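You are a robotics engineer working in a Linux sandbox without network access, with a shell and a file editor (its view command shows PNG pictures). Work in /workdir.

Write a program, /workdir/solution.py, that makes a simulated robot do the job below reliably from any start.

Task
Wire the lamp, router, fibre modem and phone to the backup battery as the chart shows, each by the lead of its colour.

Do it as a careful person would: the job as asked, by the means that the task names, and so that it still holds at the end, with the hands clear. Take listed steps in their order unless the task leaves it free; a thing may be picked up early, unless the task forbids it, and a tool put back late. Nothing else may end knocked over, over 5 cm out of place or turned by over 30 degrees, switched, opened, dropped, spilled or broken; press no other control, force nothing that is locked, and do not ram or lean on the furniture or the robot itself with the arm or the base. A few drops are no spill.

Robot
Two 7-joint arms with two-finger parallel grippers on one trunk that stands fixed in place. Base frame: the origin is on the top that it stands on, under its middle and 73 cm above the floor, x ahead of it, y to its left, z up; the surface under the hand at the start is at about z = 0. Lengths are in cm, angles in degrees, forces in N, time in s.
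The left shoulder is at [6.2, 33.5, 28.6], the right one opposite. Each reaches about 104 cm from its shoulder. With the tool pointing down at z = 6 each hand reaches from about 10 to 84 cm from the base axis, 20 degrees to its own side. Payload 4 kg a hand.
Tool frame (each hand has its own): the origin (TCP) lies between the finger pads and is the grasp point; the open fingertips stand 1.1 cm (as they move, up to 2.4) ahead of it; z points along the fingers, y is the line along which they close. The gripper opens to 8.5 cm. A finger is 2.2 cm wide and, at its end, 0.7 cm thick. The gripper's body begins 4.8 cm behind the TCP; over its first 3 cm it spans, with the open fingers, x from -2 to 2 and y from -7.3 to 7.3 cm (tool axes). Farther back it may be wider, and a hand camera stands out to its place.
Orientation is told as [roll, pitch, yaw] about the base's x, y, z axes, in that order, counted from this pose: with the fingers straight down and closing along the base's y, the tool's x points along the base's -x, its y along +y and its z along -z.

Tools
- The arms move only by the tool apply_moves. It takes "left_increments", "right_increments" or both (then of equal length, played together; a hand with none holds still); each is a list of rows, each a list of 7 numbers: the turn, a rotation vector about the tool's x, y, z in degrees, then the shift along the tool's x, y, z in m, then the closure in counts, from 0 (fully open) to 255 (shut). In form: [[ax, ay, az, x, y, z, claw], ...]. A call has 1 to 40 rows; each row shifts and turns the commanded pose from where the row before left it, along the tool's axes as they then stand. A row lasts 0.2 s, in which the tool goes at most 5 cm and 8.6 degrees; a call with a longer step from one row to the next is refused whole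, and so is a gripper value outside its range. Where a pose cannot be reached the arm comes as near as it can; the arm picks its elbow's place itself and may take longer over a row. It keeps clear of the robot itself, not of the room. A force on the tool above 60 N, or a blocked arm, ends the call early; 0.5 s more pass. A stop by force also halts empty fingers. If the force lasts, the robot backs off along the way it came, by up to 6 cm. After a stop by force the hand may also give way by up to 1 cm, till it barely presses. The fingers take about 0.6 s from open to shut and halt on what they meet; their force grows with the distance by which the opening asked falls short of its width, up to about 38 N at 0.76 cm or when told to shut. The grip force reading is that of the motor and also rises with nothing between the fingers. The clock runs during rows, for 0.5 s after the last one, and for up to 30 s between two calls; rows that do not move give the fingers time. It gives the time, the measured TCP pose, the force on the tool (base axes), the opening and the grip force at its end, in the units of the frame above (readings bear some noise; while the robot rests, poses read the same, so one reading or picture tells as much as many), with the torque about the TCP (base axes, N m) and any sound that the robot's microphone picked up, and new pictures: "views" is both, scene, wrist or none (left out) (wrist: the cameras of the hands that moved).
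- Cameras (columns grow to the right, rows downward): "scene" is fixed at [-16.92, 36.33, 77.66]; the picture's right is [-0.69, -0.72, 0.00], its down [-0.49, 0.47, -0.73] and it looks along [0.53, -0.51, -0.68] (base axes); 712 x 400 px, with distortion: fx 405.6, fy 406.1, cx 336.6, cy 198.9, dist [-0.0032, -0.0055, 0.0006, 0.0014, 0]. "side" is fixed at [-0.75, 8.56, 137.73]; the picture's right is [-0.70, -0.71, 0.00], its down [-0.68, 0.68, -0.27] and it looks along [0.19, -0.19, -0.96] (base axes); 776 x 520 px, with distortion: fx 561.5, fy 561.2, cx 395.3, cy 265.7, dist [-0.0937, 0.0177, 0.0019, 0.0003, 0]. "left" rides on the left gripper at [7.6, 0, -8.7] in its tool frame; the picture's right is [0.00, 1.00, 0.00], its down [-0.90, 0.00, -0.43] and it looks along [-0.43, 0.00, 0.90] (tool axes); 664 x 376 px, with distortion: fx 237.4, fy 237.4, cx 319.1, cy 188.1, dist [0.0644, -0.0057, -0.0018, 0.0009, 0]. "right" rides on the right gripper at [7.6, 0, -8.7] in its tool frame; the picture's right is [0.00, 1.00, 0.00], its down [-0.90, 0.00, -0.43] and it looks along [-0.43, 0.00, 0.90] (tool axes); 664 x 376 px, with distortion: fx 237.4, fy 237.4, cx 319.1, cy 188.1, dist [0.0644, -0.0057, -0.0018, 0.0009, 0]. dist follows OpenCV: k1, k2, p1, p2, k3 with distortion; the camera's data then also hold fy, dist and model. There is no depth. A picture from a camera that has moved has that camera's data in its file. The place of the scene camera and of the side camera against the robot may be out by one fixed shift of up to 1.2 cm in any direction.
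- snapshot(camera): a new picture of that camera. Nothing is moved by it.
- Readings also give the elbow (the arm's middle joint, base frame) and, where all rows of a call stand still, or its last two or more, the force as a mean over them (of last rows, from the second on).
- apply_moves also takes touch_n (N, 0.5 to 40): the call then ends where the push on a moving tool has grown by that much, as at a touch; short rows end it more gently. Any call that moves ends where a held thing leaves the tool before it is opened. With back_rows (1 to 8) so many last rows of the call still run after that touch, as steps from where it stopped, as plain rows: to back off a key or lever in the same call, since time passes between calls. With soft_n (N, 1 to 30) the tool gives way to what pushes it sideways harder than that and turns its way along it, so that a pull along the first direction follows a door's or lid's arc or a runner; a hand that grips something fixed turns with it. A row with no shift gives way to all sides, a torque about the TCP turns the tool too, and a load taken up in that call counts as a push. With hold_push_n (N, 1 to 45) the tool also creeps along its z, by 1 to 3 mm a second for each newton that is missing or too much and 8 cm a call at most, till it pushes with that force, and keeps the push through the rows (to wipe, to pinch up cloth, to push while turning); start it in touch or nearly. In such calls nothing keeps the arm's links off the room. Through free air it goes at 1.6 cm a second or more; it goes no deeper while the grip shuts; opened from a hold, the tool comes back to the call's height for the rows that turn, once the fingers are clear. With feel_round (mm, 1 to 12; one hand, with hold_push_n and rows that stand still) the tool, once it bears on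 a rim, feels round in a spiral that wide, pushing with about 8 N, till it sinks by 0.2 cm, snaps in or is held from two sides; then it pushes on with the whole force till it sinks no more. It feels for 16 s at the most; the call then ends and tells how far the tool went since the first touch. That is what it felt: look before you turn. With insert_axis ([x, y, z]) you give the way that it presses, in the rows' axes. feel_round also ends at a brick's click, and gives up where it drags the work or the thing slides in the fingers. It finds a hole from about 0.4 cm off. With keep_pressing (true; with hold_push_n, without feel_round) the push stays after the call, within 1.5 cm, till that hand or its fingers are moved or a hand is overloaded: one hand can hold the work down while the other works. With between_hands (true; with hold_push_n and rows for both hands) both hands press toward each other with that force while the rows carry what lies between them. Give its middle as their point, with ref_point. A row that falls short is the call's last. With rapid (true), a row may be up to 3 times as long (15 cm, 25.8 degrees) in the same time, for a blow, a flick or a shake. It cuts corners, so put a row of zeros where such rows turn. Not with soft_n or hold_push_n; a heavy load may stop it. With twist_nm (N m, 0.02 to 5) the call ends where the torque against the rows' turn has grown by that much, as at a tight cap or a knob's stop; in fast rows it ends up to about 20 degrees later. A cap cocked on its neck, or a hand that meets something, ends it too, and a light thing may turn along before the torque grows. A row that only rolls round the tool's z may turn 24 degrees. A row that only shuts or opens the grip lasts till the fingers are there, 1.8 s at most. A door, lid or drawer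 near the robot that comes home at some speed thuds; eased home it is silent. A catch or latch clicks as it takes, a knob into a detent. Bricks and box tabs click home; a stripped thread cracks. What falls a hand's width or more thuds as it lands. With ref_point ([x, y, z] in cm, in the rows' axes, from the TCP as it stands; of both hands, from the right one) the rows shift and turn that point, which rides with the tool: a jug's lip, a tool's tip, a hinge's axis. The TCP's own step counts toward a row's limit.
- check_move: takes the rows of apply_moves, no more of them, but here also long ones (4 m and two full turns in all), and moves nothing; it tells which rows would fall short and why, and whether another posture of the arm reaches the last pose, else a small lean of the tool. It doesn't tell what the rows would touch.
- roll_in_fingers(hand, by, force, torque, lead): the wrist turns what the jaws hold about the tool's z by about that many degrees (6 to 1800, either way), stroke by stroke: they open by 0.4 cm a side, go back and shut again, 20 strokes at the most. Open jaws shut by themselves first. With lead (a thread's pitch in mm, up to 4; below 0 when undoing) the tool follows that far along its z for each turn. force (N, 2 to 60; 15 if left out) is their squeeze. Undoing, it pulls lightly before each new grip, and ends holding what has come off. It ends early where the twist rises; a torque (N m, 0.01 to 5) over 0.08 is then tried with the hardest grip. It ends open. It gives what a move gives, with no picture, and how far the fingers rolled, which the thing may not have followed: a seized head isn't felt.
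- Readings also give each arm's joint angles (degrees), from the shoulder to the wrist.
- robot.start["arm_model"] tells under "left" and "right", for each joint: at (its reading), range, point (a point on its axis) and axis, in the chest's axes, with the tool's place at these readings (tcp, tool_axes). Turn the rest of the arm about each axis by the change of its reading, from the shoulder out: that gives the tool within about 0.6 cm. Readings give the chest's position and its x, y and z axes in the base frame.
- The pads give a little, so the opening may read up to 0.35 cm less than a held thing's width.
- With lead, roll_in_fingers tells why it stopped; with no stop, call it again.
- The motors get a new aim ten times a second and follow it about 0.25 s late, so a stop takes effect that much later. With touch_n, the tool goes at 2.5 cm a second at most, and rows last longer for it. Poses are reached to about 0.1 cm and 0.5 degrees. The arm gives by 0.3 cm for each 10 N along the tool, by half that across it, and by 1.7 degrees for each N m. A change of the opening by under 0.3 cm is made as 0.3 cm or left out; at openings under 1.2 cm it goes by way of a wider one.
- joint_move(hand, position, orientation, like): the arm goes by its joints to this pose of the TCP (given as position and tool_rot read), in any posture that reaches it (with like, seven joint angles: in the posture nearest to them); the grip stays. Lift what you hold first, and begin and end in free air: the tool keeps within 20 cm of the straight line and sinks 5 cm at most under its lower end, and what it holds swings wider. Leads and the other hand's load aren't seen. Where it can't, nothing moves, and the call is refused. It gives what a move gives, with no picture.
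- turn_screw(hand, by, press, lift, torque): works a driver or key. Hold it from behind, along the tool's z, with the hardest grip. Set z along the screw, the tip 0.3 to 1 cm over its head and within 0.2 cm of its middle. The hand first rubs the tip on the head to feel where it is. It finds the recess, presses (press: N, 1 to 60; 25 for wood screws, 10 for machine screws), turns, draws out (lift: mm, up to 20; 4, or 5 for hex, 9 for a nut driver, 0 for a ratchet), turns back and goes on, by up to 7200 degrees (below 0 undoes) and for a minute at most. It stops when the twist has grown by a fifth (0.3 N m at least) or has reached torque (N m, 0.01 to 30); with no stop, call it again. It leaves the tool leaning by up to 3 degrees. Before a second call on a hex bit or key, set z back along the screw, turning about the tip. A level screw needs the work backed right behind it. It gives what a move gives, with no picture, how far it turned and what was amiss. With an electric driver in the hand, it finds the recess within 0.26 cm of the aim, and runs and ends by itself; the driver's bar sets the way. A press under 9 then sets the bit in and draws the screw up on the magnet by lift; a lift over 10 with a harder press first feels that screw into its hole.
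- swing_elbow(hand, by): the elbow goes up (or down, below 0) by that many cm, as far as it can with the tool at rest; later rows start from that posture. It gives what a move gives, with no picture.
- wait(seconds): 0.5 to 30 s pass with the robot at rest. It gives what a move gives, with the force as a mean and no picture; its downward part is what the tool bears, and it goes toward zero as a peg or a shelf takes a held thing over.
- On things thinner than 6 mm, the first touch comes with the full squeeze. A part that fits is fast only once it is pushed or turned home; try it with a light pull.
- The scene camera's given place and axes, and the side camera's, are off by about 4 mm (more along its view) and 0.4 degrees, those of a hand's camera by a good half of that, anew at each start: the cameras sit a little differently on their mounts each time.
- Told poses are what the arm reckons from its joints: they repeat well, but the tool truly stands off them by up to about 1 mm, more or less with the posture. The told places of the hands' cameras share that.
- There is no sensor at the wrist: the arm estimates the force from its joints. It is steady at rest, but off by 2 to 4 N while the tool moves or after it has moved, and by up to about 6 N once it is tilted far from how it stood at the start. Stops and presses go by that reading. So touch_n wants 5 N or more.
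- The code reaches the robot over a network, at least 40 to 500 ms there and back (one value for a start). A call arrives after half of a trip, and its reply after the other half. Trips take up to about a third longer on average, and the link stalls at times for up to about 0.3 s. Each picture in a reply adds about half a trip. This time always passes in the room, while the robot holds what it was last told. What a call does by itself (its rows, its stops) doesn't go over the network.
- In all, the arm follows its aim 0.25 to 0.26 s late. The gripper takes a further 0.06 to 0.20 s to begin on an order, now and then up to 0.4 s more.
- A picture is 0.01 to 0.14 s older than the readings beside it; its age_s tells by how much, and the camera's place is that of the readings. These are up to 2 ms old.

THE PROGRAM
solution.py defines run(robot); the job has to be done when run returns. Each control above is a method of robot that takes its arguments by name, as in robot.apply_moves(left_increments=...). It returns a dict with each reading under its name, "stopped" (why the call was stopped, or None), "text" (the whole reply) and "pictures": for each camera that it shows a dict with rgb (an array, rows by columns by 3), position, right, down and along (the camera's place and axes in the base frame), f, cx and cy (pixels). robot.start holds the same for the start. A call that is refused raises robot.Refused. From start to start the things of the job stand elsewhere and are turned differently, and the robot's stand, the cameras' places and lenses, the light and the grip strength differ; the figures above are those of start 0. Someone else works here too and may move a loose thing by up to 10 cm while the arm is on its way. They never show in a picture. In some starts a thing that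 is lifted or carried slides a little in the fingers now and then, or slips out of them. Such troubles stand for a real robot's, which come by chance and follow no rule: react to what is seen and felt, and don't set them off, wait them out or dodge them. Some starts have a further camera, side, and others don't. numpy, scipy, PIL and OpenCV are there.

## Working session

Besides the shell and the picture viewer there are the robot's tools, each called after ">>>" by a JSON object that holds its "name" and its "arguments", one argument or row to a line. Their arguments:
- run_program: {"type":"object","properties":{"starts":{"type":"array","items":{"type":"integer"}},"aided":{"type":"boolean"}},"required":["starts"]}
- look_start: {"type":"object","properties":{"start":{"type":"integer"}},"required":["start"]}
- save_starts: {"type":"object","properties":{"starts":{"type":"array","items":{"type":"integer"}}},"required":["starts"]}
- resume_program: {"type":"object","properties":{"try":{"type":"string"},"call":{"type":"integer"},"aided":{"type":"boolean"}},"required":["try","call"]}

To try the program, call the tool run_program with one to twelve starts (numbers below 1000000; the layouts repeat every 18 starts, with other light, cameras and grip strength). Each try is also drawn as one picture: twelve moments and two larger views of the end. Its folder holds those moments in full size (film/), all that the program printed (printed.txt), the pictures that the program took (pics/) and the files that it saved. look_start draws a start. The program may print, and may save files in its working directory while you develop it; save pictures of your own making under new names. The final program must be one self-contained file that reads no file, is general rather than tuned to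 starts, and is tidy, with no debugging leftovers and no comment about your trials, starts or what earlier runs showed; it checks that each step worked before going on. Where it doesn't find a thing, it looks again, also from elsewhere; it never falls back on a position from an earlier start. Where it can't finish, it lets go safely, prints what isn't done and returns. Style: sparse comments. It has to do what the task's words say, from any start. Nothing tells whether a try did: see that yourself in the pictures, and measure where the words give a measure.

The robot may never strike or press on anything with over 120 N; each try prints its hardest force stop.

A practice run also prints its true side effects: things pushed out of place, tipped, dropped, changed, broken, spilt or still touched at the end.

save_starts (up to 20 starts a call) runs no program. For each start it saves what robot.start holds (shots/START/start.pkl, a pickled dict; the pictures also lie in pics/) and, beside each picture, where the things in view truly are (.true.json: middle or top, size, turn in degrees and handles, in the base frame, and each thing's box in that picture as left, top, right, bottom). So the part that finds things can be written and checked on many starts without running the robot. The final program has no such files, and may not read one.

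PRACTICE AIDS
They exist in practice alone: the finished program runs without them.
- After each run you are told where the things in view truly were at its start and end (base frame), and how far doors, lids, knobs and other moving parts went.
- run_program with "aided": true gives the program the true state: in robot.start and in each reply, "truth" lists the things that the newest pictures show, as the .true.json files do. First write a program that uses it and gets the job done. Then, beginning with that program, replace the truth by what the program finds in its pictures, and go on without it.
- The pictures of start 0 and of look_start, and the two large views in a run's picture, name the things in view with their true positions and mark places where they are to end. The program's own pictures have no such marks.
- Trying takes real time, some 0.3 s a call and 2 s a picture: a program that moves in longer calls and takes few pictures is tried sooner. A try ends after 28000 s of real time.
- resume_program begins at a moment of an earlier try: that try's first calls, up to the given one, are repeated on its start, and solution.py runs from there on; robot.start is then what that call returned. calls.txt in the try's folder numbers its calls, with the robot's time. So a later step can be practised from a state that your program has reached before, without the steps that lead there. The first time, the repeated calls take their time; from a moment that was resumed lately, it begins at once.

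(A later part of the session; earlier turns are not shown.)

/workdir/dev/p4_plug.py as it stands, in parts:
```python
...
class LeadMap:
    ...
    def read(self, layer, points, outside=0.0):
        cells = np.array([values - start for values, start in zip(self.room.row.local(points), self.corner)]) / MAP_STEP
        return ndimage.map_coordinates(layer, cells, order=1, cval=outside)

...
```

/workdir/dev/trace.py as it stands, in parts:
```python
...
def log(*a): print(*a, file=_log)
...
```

View /workdir/view/m.png

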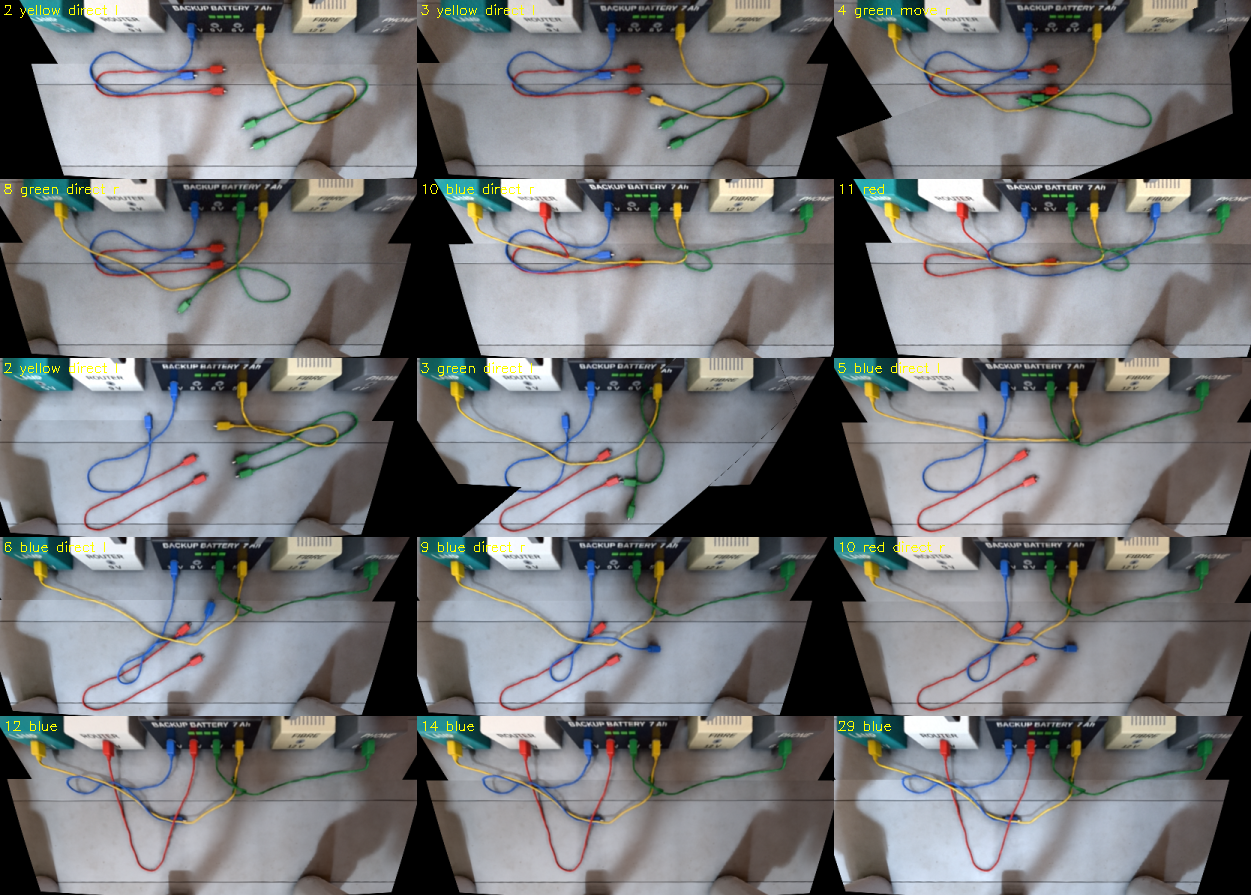

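```bash
cd /workdir; grep -B9 -m1 "passed its limit" runs/010_start13/log.txt | cut -c1-200; grep -A3 "134 N" runs/010_start13/log.txt | cut -c1-170; echo; grep -B7 -m1 "passed its limit" runs/010_start3/log.txt | cut -c1-200;  echo; grep -B6 -A3  "passed its limit" runs/010_start0/log.txt | cut -c1-200; ls runs/010_start13/film runs/010_start3/film; grep -n " 26[0-9]\.[0-9] s" runs/010_start13/calls.txt | head -5
```

```text
touch [-0.48  0.09 -0.01]
   t256 l play [41.92 29.37 5.39|-0 -8 -0] err [-2.29 0.09 -0.02|0.2 0.4 0.0] F [0.0 0.4 -2.0] w1.6 q[-4 29 -14 133 36 14 138] {'touch_n': 28} ['heard: snap', "stopped in row 11 (left hand): the force
pushed 28 [0.15] True
   t257 l play [39.59 29.37 5.39|-0 -8 -0] err [0.01 -0.04 0.09|-0.3 0.2 0.0] F [-1.8 -0.3 0.1] w2.77 q[-5 29 -15 133 35 13 138]  
   t260 l play [38.73 29.39 11.33|-0 -8 -0] err [-0.04 0.05 -1.22|0.0 1.2 0.0] F [-1.7 -1.6 -1.9] w2.77 q[-15 22 -28 131 27 25 146] {'touch_n': 14} ["stopped in row 2 (left hand): the force on the too
   look left 33 [38.93 29.39  9.96 -0.2  -8.2  -0.01]
seated [-0.05] f1.00
ROUND
   t261 l play [38.93 29.39 12.00|-0 -8 -0] err [-1.21 0.11 -1.55|0.1 4.4 -0.1] F [-4.9 -3.4 -38.5] w2.77 q[-18 22 -30 129 24 30 149]  
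   t262 l play [32.00 29.50 31.00|0 0 -0] err [5.38 -0.04 -20.41|-0.1 -1.9 -0.2] F [-0.7 -1.3 -5.7] w2.77 q[-18 23 -32 128 23 32 150]  ['stops so far: 1, the hardest at 77 N', 'stopped in row 2 (left 
   t270 l joint [32.00 6.00 31.00|0 0 -20] err [0.10 19.21 -15.96|3.0 22.5 29.0] F [0.6 -0.4 -1.1] w2.77 q[-9 28 -27 112 6 65 150] [  6.  14. -52.  95.  11.  76. 140.] ['
look failed the left arm did not reach its posture
   t272 l play [32.00 25.21 31.00|0 0 9] err [-0.15 0.74 -0.44|-0.2 1.0 0.8] F [-1.2 -0.9 -0.8] w2.77 q[-17 -4 -29 110 -2 74 159]  ['stops so far: 8, the hardest at 134 N
   t275 l play [28.38 -3.51 28.00|0 14 40] err [-0.06 -0.02 -0.04|0.2 0.1 -0.1] F [0.9 -1.2 0.5] w2.77 q[20 23 -40 91 0 70 82]  ['stops so far: 8, the hardest at 134 N']
   t276 l play [28.36 -3.52 27.98|0 14 40] err [-0.01 0.03 -0.02|0.1 0.5 0.0] F [0.8 -1.5 0.4] w8.51 q[20 23 -40 91 0 70 82]  ['stops so far: 8, the hardest at 134 N']
   look left 34 [28.36 -3.52 27.98  0.08 14.04 39.97]
   t278 l play [31.38 -3.51 26.00|0 -2 0] err [0.02 0.02 -0.02|0.0 0.5 0.2] F [-0.6 -1.0 1.1] w8.51 q[26 26 -44 89 21 72 106]  ['stops so far: 8, the hardest at 134 N']
   look left 35 [31.39 -3.5  25.99  0.   -1.8   0.09]
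   fits red [Plug([25.69, -2.83, 0.8, 0.0, 0.0, -56.94] f0.97 s0.00), Plug([19.53, -4.89, 0.8, 0.0, 0.0, -66.22] f0.80 s0.00), Plug([25.71, -2.83, 0.8, 0.0, 0.0, -57.35] 
   fits blue [Plug([33.62, 6.41, 0.8, 0.0, 0.0, 3.68] f0.97 s0.01), Plug([33.62, 6.39, 0.8, 0.0, 0.0, 3.73] f0.97 s0.01)]
--
   t286 l play [14.86 -9.89 13.00|0 -11 165] err [-0.06 -0.02 0.10|0.2 0.1 -0.2] F [-0.5 -1.2 0.4] w3.34 q[67 33 -7 98 -7 55 -54]  ['stops so far: 8, the hardest at 134 N
   look left 36 [ 14.84  -9.9   13.04   0.08 -10.96 165.21]
high Plug([12.38, -9.26, 0.8, 0.0, 0.0, 165.3] f0.95 s0.00) [0. 0.]
   t288 l play [12.28 -19.56 10.04|0 -11 165] err [0.07 0.05 0.15|0.1 0.1 -0.2] F [-1.8 -0.4 0.2] w3.34 q[74 45 -6 80 -6 60 -60]  ['stops so far: 8, the hardest at 134 N'
   look left 37 [ 12.31 -19.54  10.1    0.13 -10.94 165.13]
   t290 l play [14.84 -9.90 13.04|0 -11 165] err [-0.09 -0.08 -0.03|0.0 -0.2 -0.1] F [-0.4 -0.8 1.3] w3.34 q[67 33 -7 97 -7 55 -54]  ['stops so far: 8, the hardest at 134
   t293 l play [13.57 -9.58 6.13|0 -11 165] err [-0.07 0.02 -0.02|0.1 -0.2 -0.1] F [-0.4 -1.0 1.3] w3.34 q[68 40 -8 102 -7 44 -54] {'touch_n': 10} ['stops so far: 8, the 
   look left 38 [ 13.54  -9.57   6.12   0.04 -11.08 165.26]
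low Plug([12.33, -9.26, 0.8, 0.0, 0.0, 165.4] f0.94 s0.00) free Plug([12.33, -9.24, 0.81, -3.65, 2.31, 164.6] f0.94 s0.00)
   t295 l play [13.34 -9.52 5.15|0 -11 165] err [-0.00 -0.02 0.00|0.1 -0.2 0.3] F [-0.7 -1.2 1.8] w3.34 q[68 41 -7 103 -7 42 -54] {'touch_n': 10} ['stops so far: 8, the h
   t297 l play [12.88 -9.40 2.70|0 -11 165] err [-0.00 0.03 -0.04|0.1 -0.2 0.3] F [-0.6 -1.4 2.2] w3.34 q[69 43 -8 104 -7 39 -54] {'touch_n': 8} ['stops so far: 8, the ha
   t298 l play [12.88 -9.40 2.70|0 -11 165] err [0.01 0.01 -0.02|0.1 -0.2 -0.2] F [-1.0 -1.6 2.2] w1.6 q[69 43 -8 104 -7 39 -54]  ['stops so far: 8, the hardest at 134 N'
   look left 39 [ 12.88  -9.4    2.7    0.   -11.   165.4 ]
gripped [-0.03 -0.11  1.  ]
   t311 l play [34.51 -10.00 13.00|0 -11 0] err [-0.03 -0.04 -0.03|-0.1 -0.1 0.1] F [-3.2 -0.4 0.6] w1.6 q[39 41 -38 93 43 56 85] {'touch_n': 14} ['stops so far: 8, the h
   t315 l play [36.51 -10.00 5.39|0 -11 -0] err [-0.06 0.03 0.00|-0.1 0.1 -0.2] F [-1.0 0.2 1.8] w1.6 q[40 48 -34 95 49 48 82] {'touch_n': 14} ['stops so far: 8, the hard
   look left 40 [ 36.48  -9.99   5.39   0.06 -11.16  -0.27]
inhand [ 0.02 -0.05  0.07  1.  ]
   t316 l play [37.81 -10.02 5.39|0 -11 -0] err [-0.05 0.01 -0.03|-0.1 0.2 -0.1] F [-2.2 -0.7 0.0] w1.6 q[39 49 -34 93 49 49 84] {'touch_n': 14} ['stops so far: 8, the ha
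   t319 l play [39.41 -10.02 5.40|0 -11 -0] err [-0.73 -0.05 -0.06|0.2 -0.2 0.2] F [-3.1 0.2 -0.3] w1.6 q[39 50 -33 92 49 49 84] {'touch_n': 6} ['stops so far: 8, the har
touch [-0.62 -0.03 -0.04]
   t322 l play [41.59 -10.02 5.40|0 -11 -0] err [-2.12 -0.03 -0.05|0.4 0.2 -0.1] F [-4.6 -0.1 -0.1] w1.6 q[38 50 -34 91 48 50 87] {'touch_n': 28} ['heard: snap', 'stops s
pushed 28 [0.16] True
   t322 l play [39.37 -10.02 5.40|0 -11 -0] err [0.10 -0.03 0.07|0.0 0.0 -0.0] F [-2.7 -0.3 -0.2] w2.77 q[38 50 -34 91 49 49 86]  ['stops so far: 8, the hardest at 134 N'
   t326 l play [38.21 -10.03 11.29|0 -11 -0] err [0.07 -0.04 0.05|-0.1 -0.1 -0.1] F [-1.2 0.5 -0.8] w2.77 q[37 44 -37 90 44 56 89] {'touch_n': 14} ['stops so far: 8, the 
   look left 41 [ 38.21 -10.03  11.29   0.1  -11.2   -0.19]
seated [-0.01] f0.95
ROUND
   t326 l play [38.21 -10.03 12.00|0 -11 -0] err [0.07 -0.03 0.01|0.0 0.0 -0.0] F [-1.0 0.1 -1.4] w2.77 q[36 44 -38 90 44 57 90]  ['stops so far: 8, the hardest at 134 N'
   t328 l play [28.38 -3.51 28.00|0 14 0] err [0.08 -0.12 0.06|-0.2 -0.2 0.2] F [0.1 -0.8 0.8] w2.77 q[18 34 -55 81 14 83 108]  ['stops so far: 8, the hardest at 134 N']
   t329 l play [28.41 -3.56 28.02|-0 14 0] err [0.06 -0.07 -0.00|-0.0 -0.0 0.1] F [0.5 -0.5 0.7] w8.47 q[19 34 -55 81 14 83 108]  ['stops so far: 8, the hardest at 134 N'
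   look left 42 [28.41 -3.56 28.02 -0.08 13.92  0.09]
   t331 l play [31.38 -3.51 26.00|0 -2 0] err [0.04 0.03 0.00|0.0 0.0 0.1] F [-2.3 -1.3 1.4] w8.47 q[23 29 -52 89 25 73 102]  ['stops so far: 8, the hardest at 134 N']
   look left 43 [31.4  -3.5  26.    0.   -2.    0.05]
   fits red [Plug([19.49, -4.92, 0.8, 0.0, 0.0, -66.94] f0.90 s0.00), Plug([25.78, -2.89, 0.8, 0.0, 0.0, -59.11] f0.91 s0.00), Plug([19.52, -4.89, 0.8, 0.0, 0.0, -67.02] 
   fits blue [Plug([33.57, 6.33, 0.8, 0.0, 0.0, 3.66] f0.98 s0.01), Plug([33.61, 6.37, 0.8, 0.0, 0.0, 3.18] f0.98 s0.01)]
--
   t333 l play [31.40 -3.50 31.00|0 0 0] err [0.00 -0.07 0.03|0.2 -0.2 -0.0] F [-1.7 -1.5 -0.8] w8.47 q[22 27 -53 81 22 82 105]  ['stops so far: 8, the hardest at 134 N']
   t336 l joint [32.00 38.00 31.00|0 0 100] err [0.01 0.00 -0.03|0.0 -0.1 0.2] F [-0.2 -1.9 -0.6] w8.47 q[-14 -5 -3 111 -0 74 91] [-10.  -6.   0. 111.   0.  74.  90.] ['s
   t347 r joint [32.00 -12.00 31.00|0 0 144] err [0.01 0.04 0.03|-0.2 -0.2 0.0] F [-0.8 -1.5 -1.9] w8.51 q[32 4 -7 101 0 74 -75] [ 39.   4.   0. 102.  -0.  74. -75.] ['st
   t350 r play [16.39 -6.55 13.00|0 -11 144] err [-0.02 -0.09 0.04|0.0 -0.1 -0.1] F [-1.0 -0.2 -0.2] w3.46 q[47 14 -11 132 -15 34 -81]  ['stops so far: 8, the hardest at 
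   look right 7 [ 16.38  -6.59  13.02   0.   -11.04 144.05]
high Plug([14.43, -5.09, 0.8, 0.0, 0.0, 143.15] f0.84 s0.00) [0. 0.]
   t351 r play [22.25 1.51 10.02|0 -11 144] err [-0.01 0.04 -0.07|0.2 -0.1 -0.1] F [-1.0 -0.9 -0.4] w3.38 q[49 28 -9 117 -12 36 -83]  ['stops so far: 8, the hardest at 13
   look right 8 [ 22.25   1.53   9.99   0.08 -11.06 144.03]
   t352 r play [16.38 -6.59 13.02|0 -11 144] err [0.03 -0.05 -0.05|-0.3 -0.1 -0.1] F [-0.4 -0.6 -1.1] w3.46 q[47 14 -11 132 -15 34 -81]  ['stops so far: 8, the hardest at
   t356 r play [15.42 -5.84 6.13|0 -11 143] err [-0.06 -0.04 0.04|0.1 -0.1 0.4] F [0.3 0.1 -0.1] w3.46 q[48 26 -13 137 -18 17 -79] {'touch_n': 10} ['stops so far: 8, the 
   look right 9 [ 15.39  -5.85   6.15   0.04 -11.04 143.29]
low Plug([14.42, -5.11, 0.8, 0.0, 0.0, 143.03] f0.86 s0.00) free Plug([14.35, -5.09, 0.69, 0.76, 0.84, 143.41] f0.86 s0.00)
   t357 r play [15.25 -5.74 5.15|0 -11 143] err [0.01 -0.02 0.03|0.1 -0.1 -0.0] F [1.1 0.0 0.0] w3.38 q[49 28 -14 137 -19 14 -79] {'touch_n': 10} ['stops so far: 8, the h
   t359 r play [14.87 -5.45 2.70|0 -11 143] err [0.02 -0.01 -0.03|-0.2 0.1 -0.0] F [-0.7 -0.9 -0.6] w3.38 q[49 34 -15 138 -20 8 -79] {'touch_n': 8} ['stops so far: 8, the
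   t360 r play [14.87 -5.45 2.70|0 -11 143] err [-0.00 -0.01 -0.04|-0.2 0.1 -0.0] F [-0.5 -0.8 -0.5] w1.6 q[49 34 -15 138 -20 8 -79]  ['stops so far: 8, the hardest at 13
   look right 10 [ 14.87  -5.45   2.7    0.   -11.   143.03]
gripped [ 0.01 -0.03  0.98]
   t384 r play [34.61 -43.50 13.00|-0 -11 0] err [-0.10 -0.02 0.09|0.1 -0.3 -0.1] F [-0.6 0.0 0.0] w1.6 q[-0 11 29 138 -26 25 -128] {'touch_n': 14} ['stops so far: 8, the
   t388 r play [36.60 -43.49 5.36|-0 -11 -0] err [-0.03 -0.00 0.13|0.0 -0.3 -0.1] F [-0.9 -0.4 -1.1] w1.6 q[-21 26 3 139 -53 7 -104] {'touch_n': 14} ['stops so far: 8, th
   look right 11 [ 36.59 -43.49   5.41  -0.2  -11.02  -0.05]
inhand [ 0.06  0.05 -0.01  1.  ]
   t390 r play [37.90 -43.55 5.36|-0 -11 -0] err [0.04 0.02 0.08|0.0 -0.2 -0.1] F [-0.7 -0.9 -1.1] w1.6 q[-17 27 7 137 -52 9 -107] {'touch_n': 14} ['stops so far: 8, the 
   t391 r play [39.50 -43.55 5.33|-0 -11 -0] err [-0.87 0.05 0.02|-0.1 0.4 -0.1] F [-1.2 -1.5 -1.1] w1.6 q[-13 28 11 135 -50 11 -109] {'touch_n': 6} ['stops so far: 8, th
touch [-0.78  0.04 -0.03]
   t402 r play [38.56 -43.55 5.33|-0 -11 -0] err [0.44 0.00 0.23|0.2 4.9 0.5] F [-1.2 -0.8 -0.2] w1.6 q[-2 30 24 131 -42 21 -118] {'hold_push_n': 10, 'feel_round': 5, 'in
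felt [-0.56  0.03 -0.02]
   t403 r play [38.84 -43.52 5.35|-0 -11 -0] err [0.01 0.00 0.02|-0.1 0.2 -0.2] F [-0.9 0.8 -0.8] w1.6 q[-12 28 12 135 -52 12 -108]  ['stops so far: 8, the hardest at 134
   t406 r play [41.77 -43.52 5.35|-0 -11 -0] err [-2.45 0.03 -0.04|0.0 0.8 -0.4] F [-1.3 0.0 -0.1] w1.6 q[-9 28 15 134 -50 14 -110] {'touch_n': 28} ['heard: snap', 'stops
pushed 28 [-0.11] True
   t407 r play [39.12 -43.52 5.35|-0 -11 -0] err [0.19 0.04 0.09|-0.2 0.1 0.1] F [-0.3 -0.1 0.8] w2.77 q[-11 28 13 134 -52 12 -108]  ['stops so far: 8, the hardest at 134
   t410 r play [37.99 -43.50 11.24|-0 -11 -0] err [0.18 0.01 0.03|-0.2 0.1 0.1] F [-0.9 -0.2 -1.3] w2.77 q[4 18 32 133 -35 25 -123] {'touch_n': 14} ['stops so far: 8, the
   look right 12 [ 37.99 -43.5   11.24  -0.2  -10.9   -0.02]
seated [0.11] f1.00
ROUND
   t410 r play [37.99 -43.50 12.00|-0 -11 -0] err [0.17 0.03 0.06|-0.2 0.1 0.1] F [-0.7 0.0 -0.9] w2.77 q[6 17 33 133 -32 26 -126]  ['stops so far: 8, the hardest at 134 
   t412 r play [32.00 -43.50 31.00|0 0 -0] err [0.20 -0.05 0.11|0.1 -0.3 -0.3] F [-1.3 -2.0 -0.7] w2.77 q[22 -5 41 110 3 74 -162]  ['stops so far: 8, the hardest at 134 N
   t428 r joint [32.00 -12.00 31.00|0 0 0] err [0.01 -0.04 0.06|0.0 -0.1 -0.3] F [-0.9 -1.0 -1.2] w2.77 q[44 4 6 102 -0 74 142] [ 39.   4.   0. 102.   0.  74. 141.] ['sto
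   t430 r play [28.38 -11.51 28.00|0 14 0] err [-0.01 0.01 -0.03|0.1 -0.1 0.2] F [-0.7 -0.5 -0.3] w2.77 q[41 10 7 102 -9 79 148]  ['stops so far: 8, the hardest at 134 N'
   t431 r play [28.38 -11.51 27.99|0 14 0] err [-0.01 -0.00 -0.03|0.1 -0.1 0.1] F [-0.7 -0.4 -0.3] w8.51 q[41 10 7 102 -9 79 148]  ['stops so far: 8, the hardest at 134 N
   look right 13 [ 28.38 -11.51  27.99   0.04  13.96   0.09]
   t432 r play [31.38 -11.51 26.00|0 -2 0] err [0.01 0.00 0.01|-0.2 0.0 -0.0] F [-1.2 -1.2 -0.1] w8.51 q[46 6 5 110 1 63 138]  ['stops so far: 8, the hardest at 134 N']
   look right 14 [ 31.39 -11.51  26.    -0.08  -2.     0.01]
   fits red [Plug([25.66, -2.82, 0.8, 0.0, 0.0, -58.38] f0.93 s0.00), Plug([19.52, -4.89, 0.8, 0.0, 0.0, -66.03] f0.76 s0.00), Plug([25.67, -2.83, 0.8, 0.0, 0.0, -58.39] 
   fits blue [Plug([33.52, 6.37, 0.8, 0.0, 0.0, 4.1] f0.97 s0.02), Plug([33.52, 6.32, 0.8, 0.0, 0.0, 4.83] f0.96 s0.01)]
--
   t435 r play [31.39 -11.51 31.00|0 0 0] err [-0.04 -0.03 0.05|0.2 0.1 -0.0] F [-0.7 -1.2 -0.6] w8.51 q[44 4 5 102 -1 74 141]  ['stops so far: 8, the hardest at 134 N']
   t439 r joint [34.00 -56.00 31.00|0 0 -90] err [0.01 -0.04 0.02|0.1 0.1 0.1] F [-0.7 0.5 -0.6] w8.51 q[-36 8 4 97 -1 75 131] [-40.   8.   0.  98.   0.  75. 130.] ['stop
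   t443 l play [30.96 6.18 13.00|0 -11 4] err [-0.02 -0.00 -0.13|0.1 0.1 0.2] F [-1.2 -0.5 0.6] w3.46 q[30 23 -32 122 36 39 88]  ['stops so far: 8, the hardest at 134 N']
   look left 44 [ 30.95   6.18  12.95   0.04 -10.96   4.18]
high Plug([33.54, 6.36, 0.8, 0.0, 0.0, 4.13] f0.99 s0.00) [0.01 0.  ]
   t444 l play [30.22 16.16 9.95|0 -11 4] err [0.02 0.02 -0.07|-0.0 -0.0 0.0] F [-1.8 -1.4 0.3] w3.46 q[22 19 -26 138 45 24 88]  ['stops so far: 8, the hardest at 134 N']
   look left 45 [ 30.23  16.17   9.92   0.02 -10.98   4.19]
   t446 l play [30.95 6.18 12.95|0 -11 4] err [0.12 0.04 0.07|0.1 -0.0 0.0] F [-2.7 -0.8 -1.0] w3.46 q[29 23 -33 122 37 39 88]  ['stops so far: 8, the hardest at 134 N']
   t450 l play [32.31 6.27 6.13|0 -11 4] err [0.03 -0.04 -0.01|0.2 0.1 0.1] F [-1.6 -0.3 0.4] w3.46 q[36 32 -23 125 50 28 76] {'touch_n': 10} ['stops so far: 8, the harde
   look left 46 [ 32.32   6.26   6.13   0.08 -10.96   4.16]
low Plug([33.56, 6.37, 0.8, 0.0, 0.0, 4.27] f0.99 s0.00) free Plug([33.58, 6.37, 0.79, -0.79, 1.82, 3.96] f0.99 s0.00)
   t452 l play [32.52 6.29 5.15|0 -11 4] err [-0.06 0.03 -0.07|0.2 0.1 0.0] F [-1.7 -0.9 1.1] w3.46 q[37 34 -21 125 52 27 74] {'touch_n': 10} ['stops so far: 8, the harde
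   t454 l play [33.00 6.33 2.70|0 -11 4] err [-0.04 -0.04 -0.01|-0.2 -0.1 0.0] F [-1.4 -0.1 0.8] w3.46 q[40 37 -16 126 58 22 68] {'touch_n': 8} ['stops so far: 8, the har
   t455 l play [33.00 6.33 2.70|0 -11 4] err [0.00 -0.02 0.01|-0.2 -0.1 0.0] F [-1.6 -0.4 0.5] w1.6 q[40 37 -16 126 58 22 68]  ['stops so far: 8, the hardest at 134 N']
   look left 47 [ 33.     6.33   2.7    0.   -11.     4.27]
gripped [-0.09  0.17  1.  ]
   t466 l play [34.55 -28.45 13.00|0 -11 0] err [-1.85 22.87 7.38|0.5 -0.1 2.5] F [1.8 3.5 -6.3] w1.6 q[37 29 -37 96 32 61 91] {'touch_n': 14} ['stops so far: 8, the hard
SETBACK stopped in row 9 (left hand): the force on the tool changed by as much as was asked; the commanded pose now lies on the row's line, as far along as the tool got
   t469 l play [23.89 -9.56 20.48|-0 -11 3] err [5.98 3.62 -1.01|2.4 -1.0 -0.2] F [3.0 5.3 -8.4] w1.6 q[42 30 -36 97 34 62 86] {'touch_n': 14} ['stops so far: 8, the hard
   t476 l play [30.18 -6.61 4.71|-0 -11 3] err [-0.54 0.60 -0.59|1.5 -0.5 -0.1] F [-1.7 -0.9 0.7] w1.6 q[49 43 -26 107 48 41 70] {'touch_n': 14} ['stops so far: 8, the ha
   t478 l play [29.64 -6.01 2.81|1 -12 3] err [-0.03 -0.04 -0.06|0.0 -0.1 0.0] F [-0.3 -0.6 2.4] w1.6 q[50 45 -25 107 49 39 68] {'touch_n': 7} ['stops so far: 8, the hard
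   t479 l play [29.64 -6.01 2.81|1 -12 3] err [-0.03 -0.04 -0.07|0.0 0.0 0.0] F [-0.2 -0.5 1.6] w2.77 q[50 45 -25 108 49 39 68]  ['stops so far: 8, the hardest at 134 N']
   t482 l play [28.45 -6.21 8.69|1 -12 3] err [-0.05 -0.03 0.02|0.0 0.0 0.0] F [-1.9 -0.1 -1.5] w2.77 q[48 38 -30 106 43 47 73] {'touch_n': 14} ['stops so far: 8, the har
< truncated lines 127-600 >
...[0.00 -0.03 0.07|0.1 -0.2 0.0] F [-1.2 -1.9 -0.6] w8.51 q[-41 8 -2 97 0 75 129] [-40.   8.   0.  98.   0.  75. 130.] ['s
   t1009 l play [28.38 18.49 28.00|0 14 0] err [0.00 -0.02 0.03|0.2 -0.2 -0.0] F [-0.5 -0.3 0.8] w8.51 q[11 6 -17 107 -4 79 154]  ['stops so far: 8, the hardest at 134 N'
   look left 101 [28.38 18.48 28.01  0.08 13.92  0.01]
   t1011 l play [31.38 18.49 26.00|0 -2 0] err [-0.02 -0.06 0.00|-0.1 0.2 0.2] F [-1.5 -1.8 1.0] w8.51 q[12 1 -18 115 1 63 149]  ['stops so far: 8, the hardest at 134 N']
   look left 102 [31.37 18.46 26.   -0.04 -1.92  0.09]
   fits blue []
plugs {'blue': []}
--
   t1014 l play [28.38 -3.51 28.00|0 14 0] err [-0.06 0.05 -0.03|0.0 0.1 -0.1] F [-1.5 -0.5 0.1] w8.51 q[33 26 -27 82 -0 81 122]  ['stops so far: 8, the hardest at 134 N'
   look left 103 [28.36 -3.49 27.99  0.   14.04 -0.03]
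   t1015 l play [31.38 -3.51 26.00|0 -2 0] err [0.06 -0.01 0.04|0.0 0.0 -0.0] F [-2.9 -2.0 0.4] w8.51 q[39 22 -25 90 12 69 114]  ['stops so far: 8, the hardest at 134 N']
   look left 104 [31.41 -3.52 26.02  0.   -2.    0.01]
   fits blue []
plugs {'blue': []}
   t1018 l play [28.38 18.49 28.00|0 14 0] err [-0.01 0.05 -0.01|-0.3 0.0 -0.2] F [-0.8 -3.1 0.1] w8.51 q[7 7 -20 107 -4 79 154]  ['stops so far: 8, the hardest at 134 N'
   look left 105 [28.38 18.51 28.   -0.12 14.   -0.07]
   t1019 l play [31.38 18.49 26.00|0 -2 0] err [0.01 -0.04 -0.01|0.3 0.0 -0.1] F [-2.6 -0.1 0.4] w8.51 q[9 1 -22 115 2 62 148]  ['stops so far: 8, the hardest at 134 N']
   look left 106 [31.38 18.47 26.    0.12 -2.   -0.03]
   fits blue []
plugs {'blue': []}
   t1021 l play [31.38 18.47 31.00|0 0 -0] err [-0.02 0.01 -0.02|-0.3 -0.4 -0.1] F [-1.5 -1.9 -1.2] w8.51 q[8 -1 -21 107 -0 74 151]  ['stops so far: 8, the hardest at 134
   t1023 l joint [32.00 38.00 31.00|0 0 60] err [-0.01 -0.01 0.03|-0.2 0.0 0.0] F [-1.4 -2.8 0.3] w8.51 q[-12 -5 -0 111 -0 74 131] [-10.  -6.   0. 111.   0.  74. 130.] ['
   t1028 r joint [32.00 -12.00 31.00|0 0 0] err [0.00 0.00 0.04|-0.1 0.0 -0.2] F [-1.0 -0.9 -0.9] w8.51 q[-24 23 -86 100 23 79 114] [-30.  21. -91. 102.  21.  79. 114.] [
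   t1030 r play [28.39 -33.51 28.00|0 14 0] err [-0.03 -0.09 0.09|0.2 -0.1 0.1] F [-0.4 0.0 -0.9] w8.51 q[-67 38 -104 111 27 91 134]  ['stops so far: 8, the hardest at 13
   look right 75 [ 28.38 -33.55  28.04   0.08  13.96   0.05]
   t1031 r play [31.39 -33.51 26.00|0 -2 0] err [0.00 -0.01 0.01|0.0 0.1 0.1] F [-0.9 -0.6 0.4] w8.51 q[-76 37 -113 120 36 78 130]  ['stops so far: 8, the hardest at 134 
   look right 76 [ 31.39 -33.52  26.     0.    -1.96   0.05]
   fits blue []
plugs {'blue': []}
--
   t1034 r play [28.38 -11.51 28.00|0 14 0] err [0.01 0.05 0.00|-0.2 0.0 -0.2] F [-1.9 -1.2 -0.3] w8.51 q[-17 31 -80 100 18 82 113]  ['stops so far: 8, the hardest at 134
   look right 77 [ 28.39 -11.49  28.    -0.08  14.    -0.07]
   t1036 r play [31.38 -11.51 26.00|0 -2 0] err [0.01 -0.09 -0.05|0.1 0.1 0.2] F [-1.2 1.0 -1.1] w8.51 q[-20 23 -81 108 26 69 110]  ['stops so far: 8, the hardest at 134 
   look right 78 [ 31.39 -11.55  25.98   0.04  -1.96   0.09]
   fits blue []
plugs {'blue': []}
   t1038 r play [28.39 -33.51 28.00|0 14 0] err [-0.03 -0.02 0.00|0.0 -0.1 -0.0] F [-1.7 -0.9 0.0] w8.51 q[-67 36 -102 111 26 90 136]  ['stops so far: 8, the hardest at 1
   look right 79 [ 28.38 -33.52  28.     0.    13.96   0.01]
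   t1040 r play [31.39 -33.51 26.00|0 -2 0] err [0.02 -0.03 0.03|-0.4 0.0 0.1] F [-2.0 -0.3 -2.2] w8.51 q[-77 35 -112 120 35 77 132]  ['stops so far: 8, the hardest at 13
   look right 80 [ 31.4  -33.52  26.01  -0.16  -2.     0.05]
   fits blue []
plugs {'blue': []}
   t1041 r play [31.40 -33.52 31.00|0 0 0] err [-0.04 0.03 -0.02|0.3 -0.1 -0.0] F [-0.5 -0.9 -1.2] w8.51 q[-78 34 -116 111 30 86 135]  ['stops so far: 8, the hardest at 1
   t1047 r joint [34.00 -56.00 31.00|0 0 -90] err [0.02 -0.04 0.01|-0.2 -0.1 0.0] F [-0.8 -0.7 -1.7] w8.51 q[-42 8 -3 97 1 75 129] [-40.   8.   0.  98.   0.  75. 130.] ['
   t1051 l play [28.38 18.49 28.00|0 14 0] err [-0.04 0.02 0.01|0.2 -0.2 0.2] F [-0.1 -0.2 0.7] w8.47 q[10 7 -18 107 -4 79 153]  ['stops so far: 8, the hardest at 134 N']
   look left 107 [28.36 18.5  28.    0.08 13.92  0.09]
   t1052 l play [31.38 18.49 26.00|0 -2 0] err [0.06 -0.04 -0.01|-0.1 0.1 0.1] F [-2.2 -1.5 1.9] w8.47 q[11 1 -20 115 1 62 149]  ['stops so far: 8, the hardest at 134 N']
   look left 108 [31.4  18.47 26.   -0.04 -1.96  0.05]
   fits blue []
plugs {'blue': []}
--
   t1055 l play [28.38 -3.51 28.00|0 14 0] err [-0.00 -0.02 0.04|0.0 -0.2 -0.2] F [-0.9 -1.6 0.3] w8.51 q[34 26 -27 82 -0 81 122]  ['stops so far: 8, the hardest at 134 N
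   look left 109 [28.38 -3.52 28.02  0.   13.92 -0.07]
   t1056 l play [31.38 -3.51 26.00|0 -2 0] err [-0.01 0.01 0.06|0.1 0.3 -0.2] F [-2.0 -1.0 1.1] w8.47 q[39 22 -24 90 11 69 115]  ['stops so far: 8, the hardest at 134 N']
   look left 110 [31.38 -3.51 26.02  0.04 -1.88 -0.07]
   fits blue []
plugs {'blue': []}
   t1059 l play [28.38 18.49 28.00|0 14 0] err [-0.04 0.10 -0.04|-0.1 -0.1 -0.1] F [-0.8 -1.7 0.5] w8.47 q[8 7 -20 107 -4 79 154]  ['stops so far: 8, the hardest at 134 N
   look left 111 [28.36 18.53 27.98 -0.04 13.96 -0.03]
   t1060 l play [31.38 18.49 26.00|0 -2 0] err [0.00 -0.04 0.03|0.1 0.1 -0.1] F [-1.7 -1.0 0.8] w8.51 q[9 1 -21 115 2 62 149]  ['stops so far: 8, the hardest at 134 N']
   look left 112 [31.38 18.47 26.01  0.04 -1.96 -0.03]
   fits blue []
plugs {'blue': []}
   t1062 l play [31.38 18.47 31.00|0 0 -0] err [-0.04 0.07 0.03|-0.3 -0.2 -0.1] F [-2.2 -2.2 -0.7] w8.47 q[9 -1 -20 107 -1 74 152]  ['stops so far: 8, the hardest at 134 
   t1064 l joint [32.00 38.00 31.00|0 0 60] err [-0.01 0.02 -0.01|0.2 0.2 0.1] F [-1.1 -2.3 -0.4] w8.51 q[-11 -5 0 111 0 74 131] [-10.  -6.   0. 111.   0.  74. 130.] ['st
   t1069 r joint [32.00 -12.00 31.00|0 0 0] err [0.01 -0.04 0.01|0.1 0.1 -0.1] F [-1.4 0.0 -0.6] w8.51 q[-24 23 -86 100 23 79 114] [-30.  21. -91. 102.  21.  79. 114.] ['
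   t1071 r play [28.39 -33.51 28.00|0 14 0] err [-0.01 -0.09 0.01|0.1 0.0 -0.0] F [-1.3 0.3 -0.4] w8.51 q[-66 38 -103 111 27 91 134]  ['stops so far: 8, the hardest at 13
   look right 81 [ 28.39 -33.55  28.     0.04  14.     0.01]
   t1072 r play [31.39 -33.51 26.00|0 -2 0] err [0.02 -0.05 0.10|0.0 -0.1 -0.0] F [-1.2 0.5 -1.8] w8.51 q[-76 37 -113 120 36 78 130]  ['stops so far: 8, the hardest at 13
   look right 82 [ 31.4  -33.53  26.04   0.    -2.04   0.01]
   fits blue []
plugs {'blue': []}
--
   t1075 r play [28.38 -11.51 28.00|0 14 0] err [-0.02 0.03 -0.08|-0.1 -0.2 -0.2] F [-2.1 0.2 -0.3] w8.51 q[-18 31 -81 100 18 82 113]  ['stops so far: 8, the hardest at 1
   look right 83 [ 28.37 -11.5   27.97  -0.04  13.92  -0.07]
   t1076 r play [31.38 -11.51 26.00|0 -2 0] err [0.04 -0.05 0.03|0.1 0.0 0.2] F [-0.6 -0.3 -0.6] w8.51 q[-20 23 -82 108 26 69 110]  ['stops so far: 8, the hardest at 134 
   look right 84 [ 31.4  -11.53  26.01   0.04  -2.     0.09]
   fits blue []
plugs {'blue': []}
   t1079 r play [28.39 -33.51 28.00|0 14 0] err [-0.04 0.00 -0.04|-0.1 -0.1 -0.0] F [-1.4 -0.6 -1.2] w8.51 q[-67 36 -102 111 26 90 136]  ['stops so far: 8, the hardest at
   look right 85 [ 28.37 -33.51  27.98  -0.04  13.96   0.01]
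   t1080 r play [31.39 -33.51 26.00|0 -2 0] err [0.04 0.03 0.06|0.1 0.1 0.1] F [-0.8 0.0 -0.5] w8.51 q[-77 36 -112 120 35 77 132]  ['stops so far: 8, the hardest at 134 N
   look right 86 [ 31.41 -33.5   26.02   0.04  -1.96   0.05]
   fits blue []
plugs {'blue': []}
   t1082 r play [31.41 -33.50 31.00|0 0 0] err [0.00 0.05 0.03|0.1 0.0 0.1] F [-1.1 0.2 -0.4] w8.51 q[-78 34 -116 111 30 86 136]  ['stops so far: 8, the hardest at 134 N'
   t1088 r joint [34.00 -56.00 31.00|0 0 -90] err [0.03 0.00 0.06|0.0 -0.2 0.2] F [-1.0 -0.3 -1.0] w8.51 q[-42 8 -2 97 1 75 129] [-40.   8.   0.  98.   0.  75. 130.] ['st
   t1090 l play [28.38 18.49 28.00|0 14 0] err [0.01 -0.03 0.03|0.1 0.2 -0.1] F [-0.5 0.0 0.6] w8.51 q[10 7 -18 107 -4 80 154]  ['stops so far: 8, the hardest at 134 N']
   look left 113 [28.38 18.48 28.01  0.04 14.08 -0.03]
   t1092 l play [31.38 18.49 26.00|0 -2 0] err [0.05 0.00 0.00|0.1 -0.1 0.1] F [-1.8 -1.6 0.8] w8.51 q[12 1 -19 115 2 62 148]  ['stops so far: 8, the hardest at 134 N']
   look left 114 [31.4  18.49 26.    0.04 -2.04  0.05]
   fits blue []
plugs {'blue': []}
--
   t1095 l play [28.38 -3.51 28.00|0 14 0] err [-0.04 0.01 0.00|-0.1 0.1 -0.0] F [-1.1 -0.8 1.0] w8.51 q[34 26 -26 82 -1 81 122]  ['stops so far: 8, the hardest at 134 N'
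   look left 115 [28.37 -3.51 28.   -0.04 14.04  0.01]
   t1096 l play [31.38 -3.51 26.00|0 -2 0] err [0.05 -0.03 0.03|0.1 -0.2 0.1] F [-2.8 -1.5 0.9] w8.51 q[40 22 -24 90 11 69 114]  ['stops so far: 8, the hardest at 134 N']
   look left 116 [31.4  -3.52 26.01  0.04 -2.08  0.05]
   fits blue []
plugs {'blue': []}
   t1099 l play [28.38 18.49 28.00|0 14 0] err [-0.01 0.01 -0.04|-0.2 -0.2 -0.1] F [-1.6 -2.9 1.2] w8.51 q[8 7 -20 107 -4 79 154]  ['stops so far: 8, the hardest at 134 N
   look left 117 [28.38 18.49 27.98 -0.08 13.92 -0.03]
   t1100 l play [31.38 18.49 26.00|0 -2 0] err [-0.01 0.04 -0.01|-0.1 0.1 -0.0] F [-2.6 -2.2 0.8] w8.51 q[10 1 -21 115 1 62 149]  ['stops so far: 8, the hardest at 134 N'
   look left 118 [31.38 18.5  26.   -0.04 -1.96  0.01]
   fits blue []
plugs {'blue': []}
   t1102 l play [31.38 18.50 31.00|0 0 0] err [0.05 0.06 0.02|-0.2 -0.4 -0.0] F [-1.8 -1.3 -0.7] w8.47 q[9 -1 -20 107 -0 74 151]  ['stops so far: 8, the hardest at 134 N'
   t1104 l joint [32.00 38.00 31.00|0 0 60] err [0.00 0.09 0.01|-0.1 0.1 0.2] F [-1.0 -2.8 1.2] w8.51 q[-11 -5 1 111 -0 74 131] [-10.  -6.   0. 111.   0.  74. 130.] ['sto
   t1108 r joint [32.00 -12.00 31.00|0 0 0] err [0.01 0.00 0.09|-0.2 0.1 -0.2] F [-1.7 -0.6 -0.8] w8.51 q[-24 23 -86 100 23 80 114] [-30.  21. -91. 102.  21.  79. 114.] [
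   t1110 r play [28.39 -33.51 28.00|0 14 0] err [-0.02 -0.10 0.00|0.0 -0.1 -0.1] F [-0.4 -0.7 -0.5] w8.51 q[-67 37 -103 111 27 91 134]  ['stops so far: 8, the hardest at 
   look right 87 [ 28.38 -33.55  28.     0.    13.96  -0.03]
   t1112 r play [31.39 -33.51 26.00|0 -2 0] err [0.02 -0.05 0.04|0.1 -0.1 -0.0] F [-0.4 -0.9 -1.1] w8.51 q[-76 37 -113 120 36 78 130]  ['stops so far: 8, the hardest at 1
   look right 88 [ 31.4  -33.53  26.02   0.04  -2.04   0.01]
   fits blue []
plugs {'blue': []}
--
   t1114 r play [31.40 -33.53 31.00|0 0 0] err [-0.04 -0.04 0.06|0.0 -0.1 -0.0] F [-0.4 -0.8 -0.9] w8.51 q[-77 35 -116 111 31 87 134]  ['stops so far: 8, the hardest at 1
   t1120 r joint [34.00 -56.00 31.00|0 0 -90] err [-0.03 -0.01 0.02|0.0 -0.1 0.0] F [-0.8 0.2 -0.4] w8.51 q[-41 8 -2 97 0 75 129] [-40.   8.   0.  98.   0.  75. 130.] ['s

pushed 28 [0.07] True
   t254 l play [44.25 29.44 5.44|0 -11 -0] err [0.25 -0.07 -0.02|-0.1 0.0 -0.0] F [-0.9 -0.5 0.1] w2.76 q[-7 32 -17 128 42 15 133]  
   t258 l play [43.11 29.44 11.33|0 -11 -0] err [0.38 -0.01 -0.97|-0.1 0.3 -0.1] F [-0.2 -1.6 -3.1] w2.76 q[-17 25 -29 126 34 25 141] {'touch_n': 14} ["stopped in row 2 (left hand): the force on the t
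   look left 25 [ 43.3   29.44  10.32   0.   -11.    -0.15]
seated [-0.01] f1.00
ROUND
   t259 l play [43.30 29.44 12.00|0 -11 -0] err [-0.43 -0.00 -1.46|-0.2 2.9 -0.2] F [-3.4 -4.2 -35.4] w2.76 q[-19 26 -32 124 32 29 143]  
   t260 l play [32.00 29.44 31.00|0 0 -0] err [10.25 -0.04 -20.29|-0.2 -3.6 -0.1] F [-0.2 0.6 -8.3] w2.76 q[-21 28 -36 121 29 36 146]  ['stops so far: 1, the hardest at 74 N', 'stopped in row 2 (left 

low Plug([30.64, -23.26, 0.8, 0.0, 0.0, 19.96] f1.00 s0.13) free Plug([30.57, -23.25, 0.94, 7.67, 0.9, 21.17] f1.00 s0.12)
   t260 l play [29.57 -23.65 5.60|0 -11 20] err [0.05 0.02 0.01|-0.1 -0.2 -0.1] F [-0.9 -1.0 0.4] w3.38 q[58 60 -33 66 43 67 63] {'touch_n': 10} 
   t262 l play [30.02 -23.48 3.15|0 -11 20] err [-0.01 -0.04 0.02|0.3 0.1 -0.2] F [-0.5 -2.4 0.8] w3.38 q[58 62 -32 66 44 65 63] {'touch_n': 8} 
   t264 l play [30.02 -23.48 3.15|0 -11 20] err [-0.00 -0.08 0.07|0.3 0.1 -0.2] F [-1.9 -1.9 1.7] w1.6 q[58 62 -32 66 43 66 63]  
   look left 15 [ 30.02 -23.48   3.15   0.   -11.    19.96]
gripped [-0.11  0.13  1.  ]
   t266 l play [34.51 24.52 13.00|0 -11 -0] err [-4.79 -48.17 -7.59|0.2 0.0 22.2] F [-1.2 -1.2 -0.9] w1.67 q[59 60 -32 64 42 68 62] {'touch_n': 14} ['stops so far: 1, the hardest at 60 N', 'stopped in
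SETBACK stopped in row 2 (left hand): the force on the tool passed its limit at 60 N (the readings are from after the stop); the commanded pose is now the measured one
   t269 l play [27.10 -19.92 9.00|0 -11 22] err [0.63 -0.96 -0.07|-0.1 -0.1 -0.1] F [-2.0 -1.0 1.9] w0.0 q[58 54 -33 72 41 68 60] {'touch_n': 14} ['stops so far: 1, the hardest at 60 N', 'stopped in r
   t271 l play [27.73 -20.88 5.22|0 -11 22] err [-0.03 0.05 -0.09|0.1 0.0 0.0] F [-0.4 -1.2 0.9] w0.0 q[58 57 -32 74 42 64 58] {'touch_n': 14} ['stops so far: 1, the hardest at 60 N']
   t273 l play [27.73 -20.88 3.32|0 -11 22] err [0.02 0.01 -0.00|0.0 0.0 0.1] F [-0.9 -1.5 0.1] w0.0 q[58 58 -31 74 43 62 57] {'touch_n': 7} ['stops so far: 1, the hardest at 60 N']
--
   t346 l play [39.26 24.45 5.50|0 -11 -0] err [0.13 0.03 0.02|0.0 0.1 -0.1] F [-1.8 -0.7 0.9] w2.77 q[4 29 -18 134 58 14 106]  ['stops so far: 1, the hardest at 60 N']
   t349 l play [38.14 24.43 11.40|0 -11 -0] err [0.23 -0.01 -1.01|-0.2 0.6 -0.2] F [-2.0 -0.7 -3.0] w2.77 q[-10 23 -35 132 42 25 121] {'touch_n': 14} ['stops so far: 1, the hardest at 60 N', "stopped 
   look left 23 [ 38.36  24.43  10.24   0.2  -10.7   -0.02]
seated [-0.03] f1.00
ROUND
   t350 l play [38.36 24.43 12.00|0 -11 -0] err [-0.65 0.07 -1.45|0.0 3.3 -0.2] F [-3.5 -4.5 -37.5] w2.77 q[-13 24 -38 131 38 29 125]  ['stops so far: 1, the hardest at 60 N']
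   t351 l play [28.47 -8.51 28.00|0 14 -0] err [8.07 31.77 -16.85|-0.9 -18.5 1.9] F [-0.3 0.1 -1.5] w2.77 q[-15 24 -42 129 32 32 127]  ['stops so far: 2, the hardest at 79 N', 'stopped in row 3 (left 
look failed stopped in row 3 (left hand): the force on the tool passed its limit at 79 N (the readings are from after the stop); the commanded pose is now the measured one
   t353 l play [32.00 23.26 31.00|0 0 2] err [0.08 0.04 0.05|0.2 0.4 0.1] F [0.3 0.1 -2.0] w2.77 q[-40 -3 -56 108 -3 75 163]  ['stops so far: 2, the hardest at 79 N']
   t358 l joint [32.00 6.00 31.00|0 0 20] err [-0.02 0.03 -0.03|-0.1 0.1 -0.1] F [-1.0 -0.2 -1.2] w2.77 q[45 10 -1 95 0 75 114] [ 47.  10.   0.  95.  -0.  75. 113.] ['stops so far: 2, the hardest at 7
   t359 l play [28.47 -8.51 28.00|0 14 20] err [-0.04 -0.03 0.00|0.2 0.0 0.1] F [-0.2 0.3 -1.8] w2.77 q[49 27 -7 79 -11 79 108]  ['stops so far: 2, the hardest at 79 N']
runs/010_start13/film:
00_0s.png
01_43s.png
02_73s.png
03_122s.png
04_182s.png
05_246s.png
06_347s.png
07_452s.png
08_633s.png
09_870s.png
10_967s.png
11_1120s.png

runs/010_start3/film:
00_0s.png
01_21s.png
02_54s.png
03_78s.png
04_108s.png
05_146s.png
06_195s.png
07_258s.png
08_330s.png
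09_417s.png
10_550s.png
11_671s.png
131:131 260.8 s apply_moves
132:132 261.6 s apply_moves
133:133 263.2 s joint_move
134:134 264.2 s apply_moves
135:135 265.3 s apply_moves
```

```bash
cd /workdir; python3 - <<'E'
import cv2,re,numpy as np
a=cv2.imread('runs/010_start3/film/07_258s.png'); b=cv2.imread('runs/010_start13/film/05_246s.png'); print(a.shape,b.shape)
cv2.imwrite('view/m.png',np.hstack([cv2.resize(i[:240,40:340],None,fx=2,fy=2,interpolation=cv2.INTER_CUBIC) for i in (a,b)]))
for s in 2,5,9:
    L=open(f'runs/010_start{s}/log.txt').read()
    b=[x for x in L.split('\nROUND') if 'socket 4' in x][0]
    print(s,[l[:150] for l in b.split('\n') if ' play ' in l][-1])
E
grep -n "lamp\|shade" dev/*.py | head -5
```

```text
(400, 640, 3) (400, 640, 3)
2    t260 l play [43.20 29.49 11.39|0 -11 -0] err [-0.36 -0.02 -0.77|0.1 1.0 0.1] F [1.3 0.6 -2.7] w2.76 q[-16 24 -29 126 32 26 142] {'touch_n': 14} ["s
5    t304 l play [43.18 29.45 11.27|-0 -11 -0] err [-0.31 0.05 -0.02|0.0 -0.1 -0.3] F [-0.8 -0.7 -2.7] w2.75 q[-19 24 -33 127 35 26 140] {'touch_n': 14}
9    t296 l play [43.17 29.46 11.26|0 -11 -0] err [0.24 0.04 -0.88|-0.1 0.3 -0.3] F [-1.4 -1.8 -5.3] w2.75 q[-17 25 -30 126 34 25 141] {'touch_n': 14} [
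```

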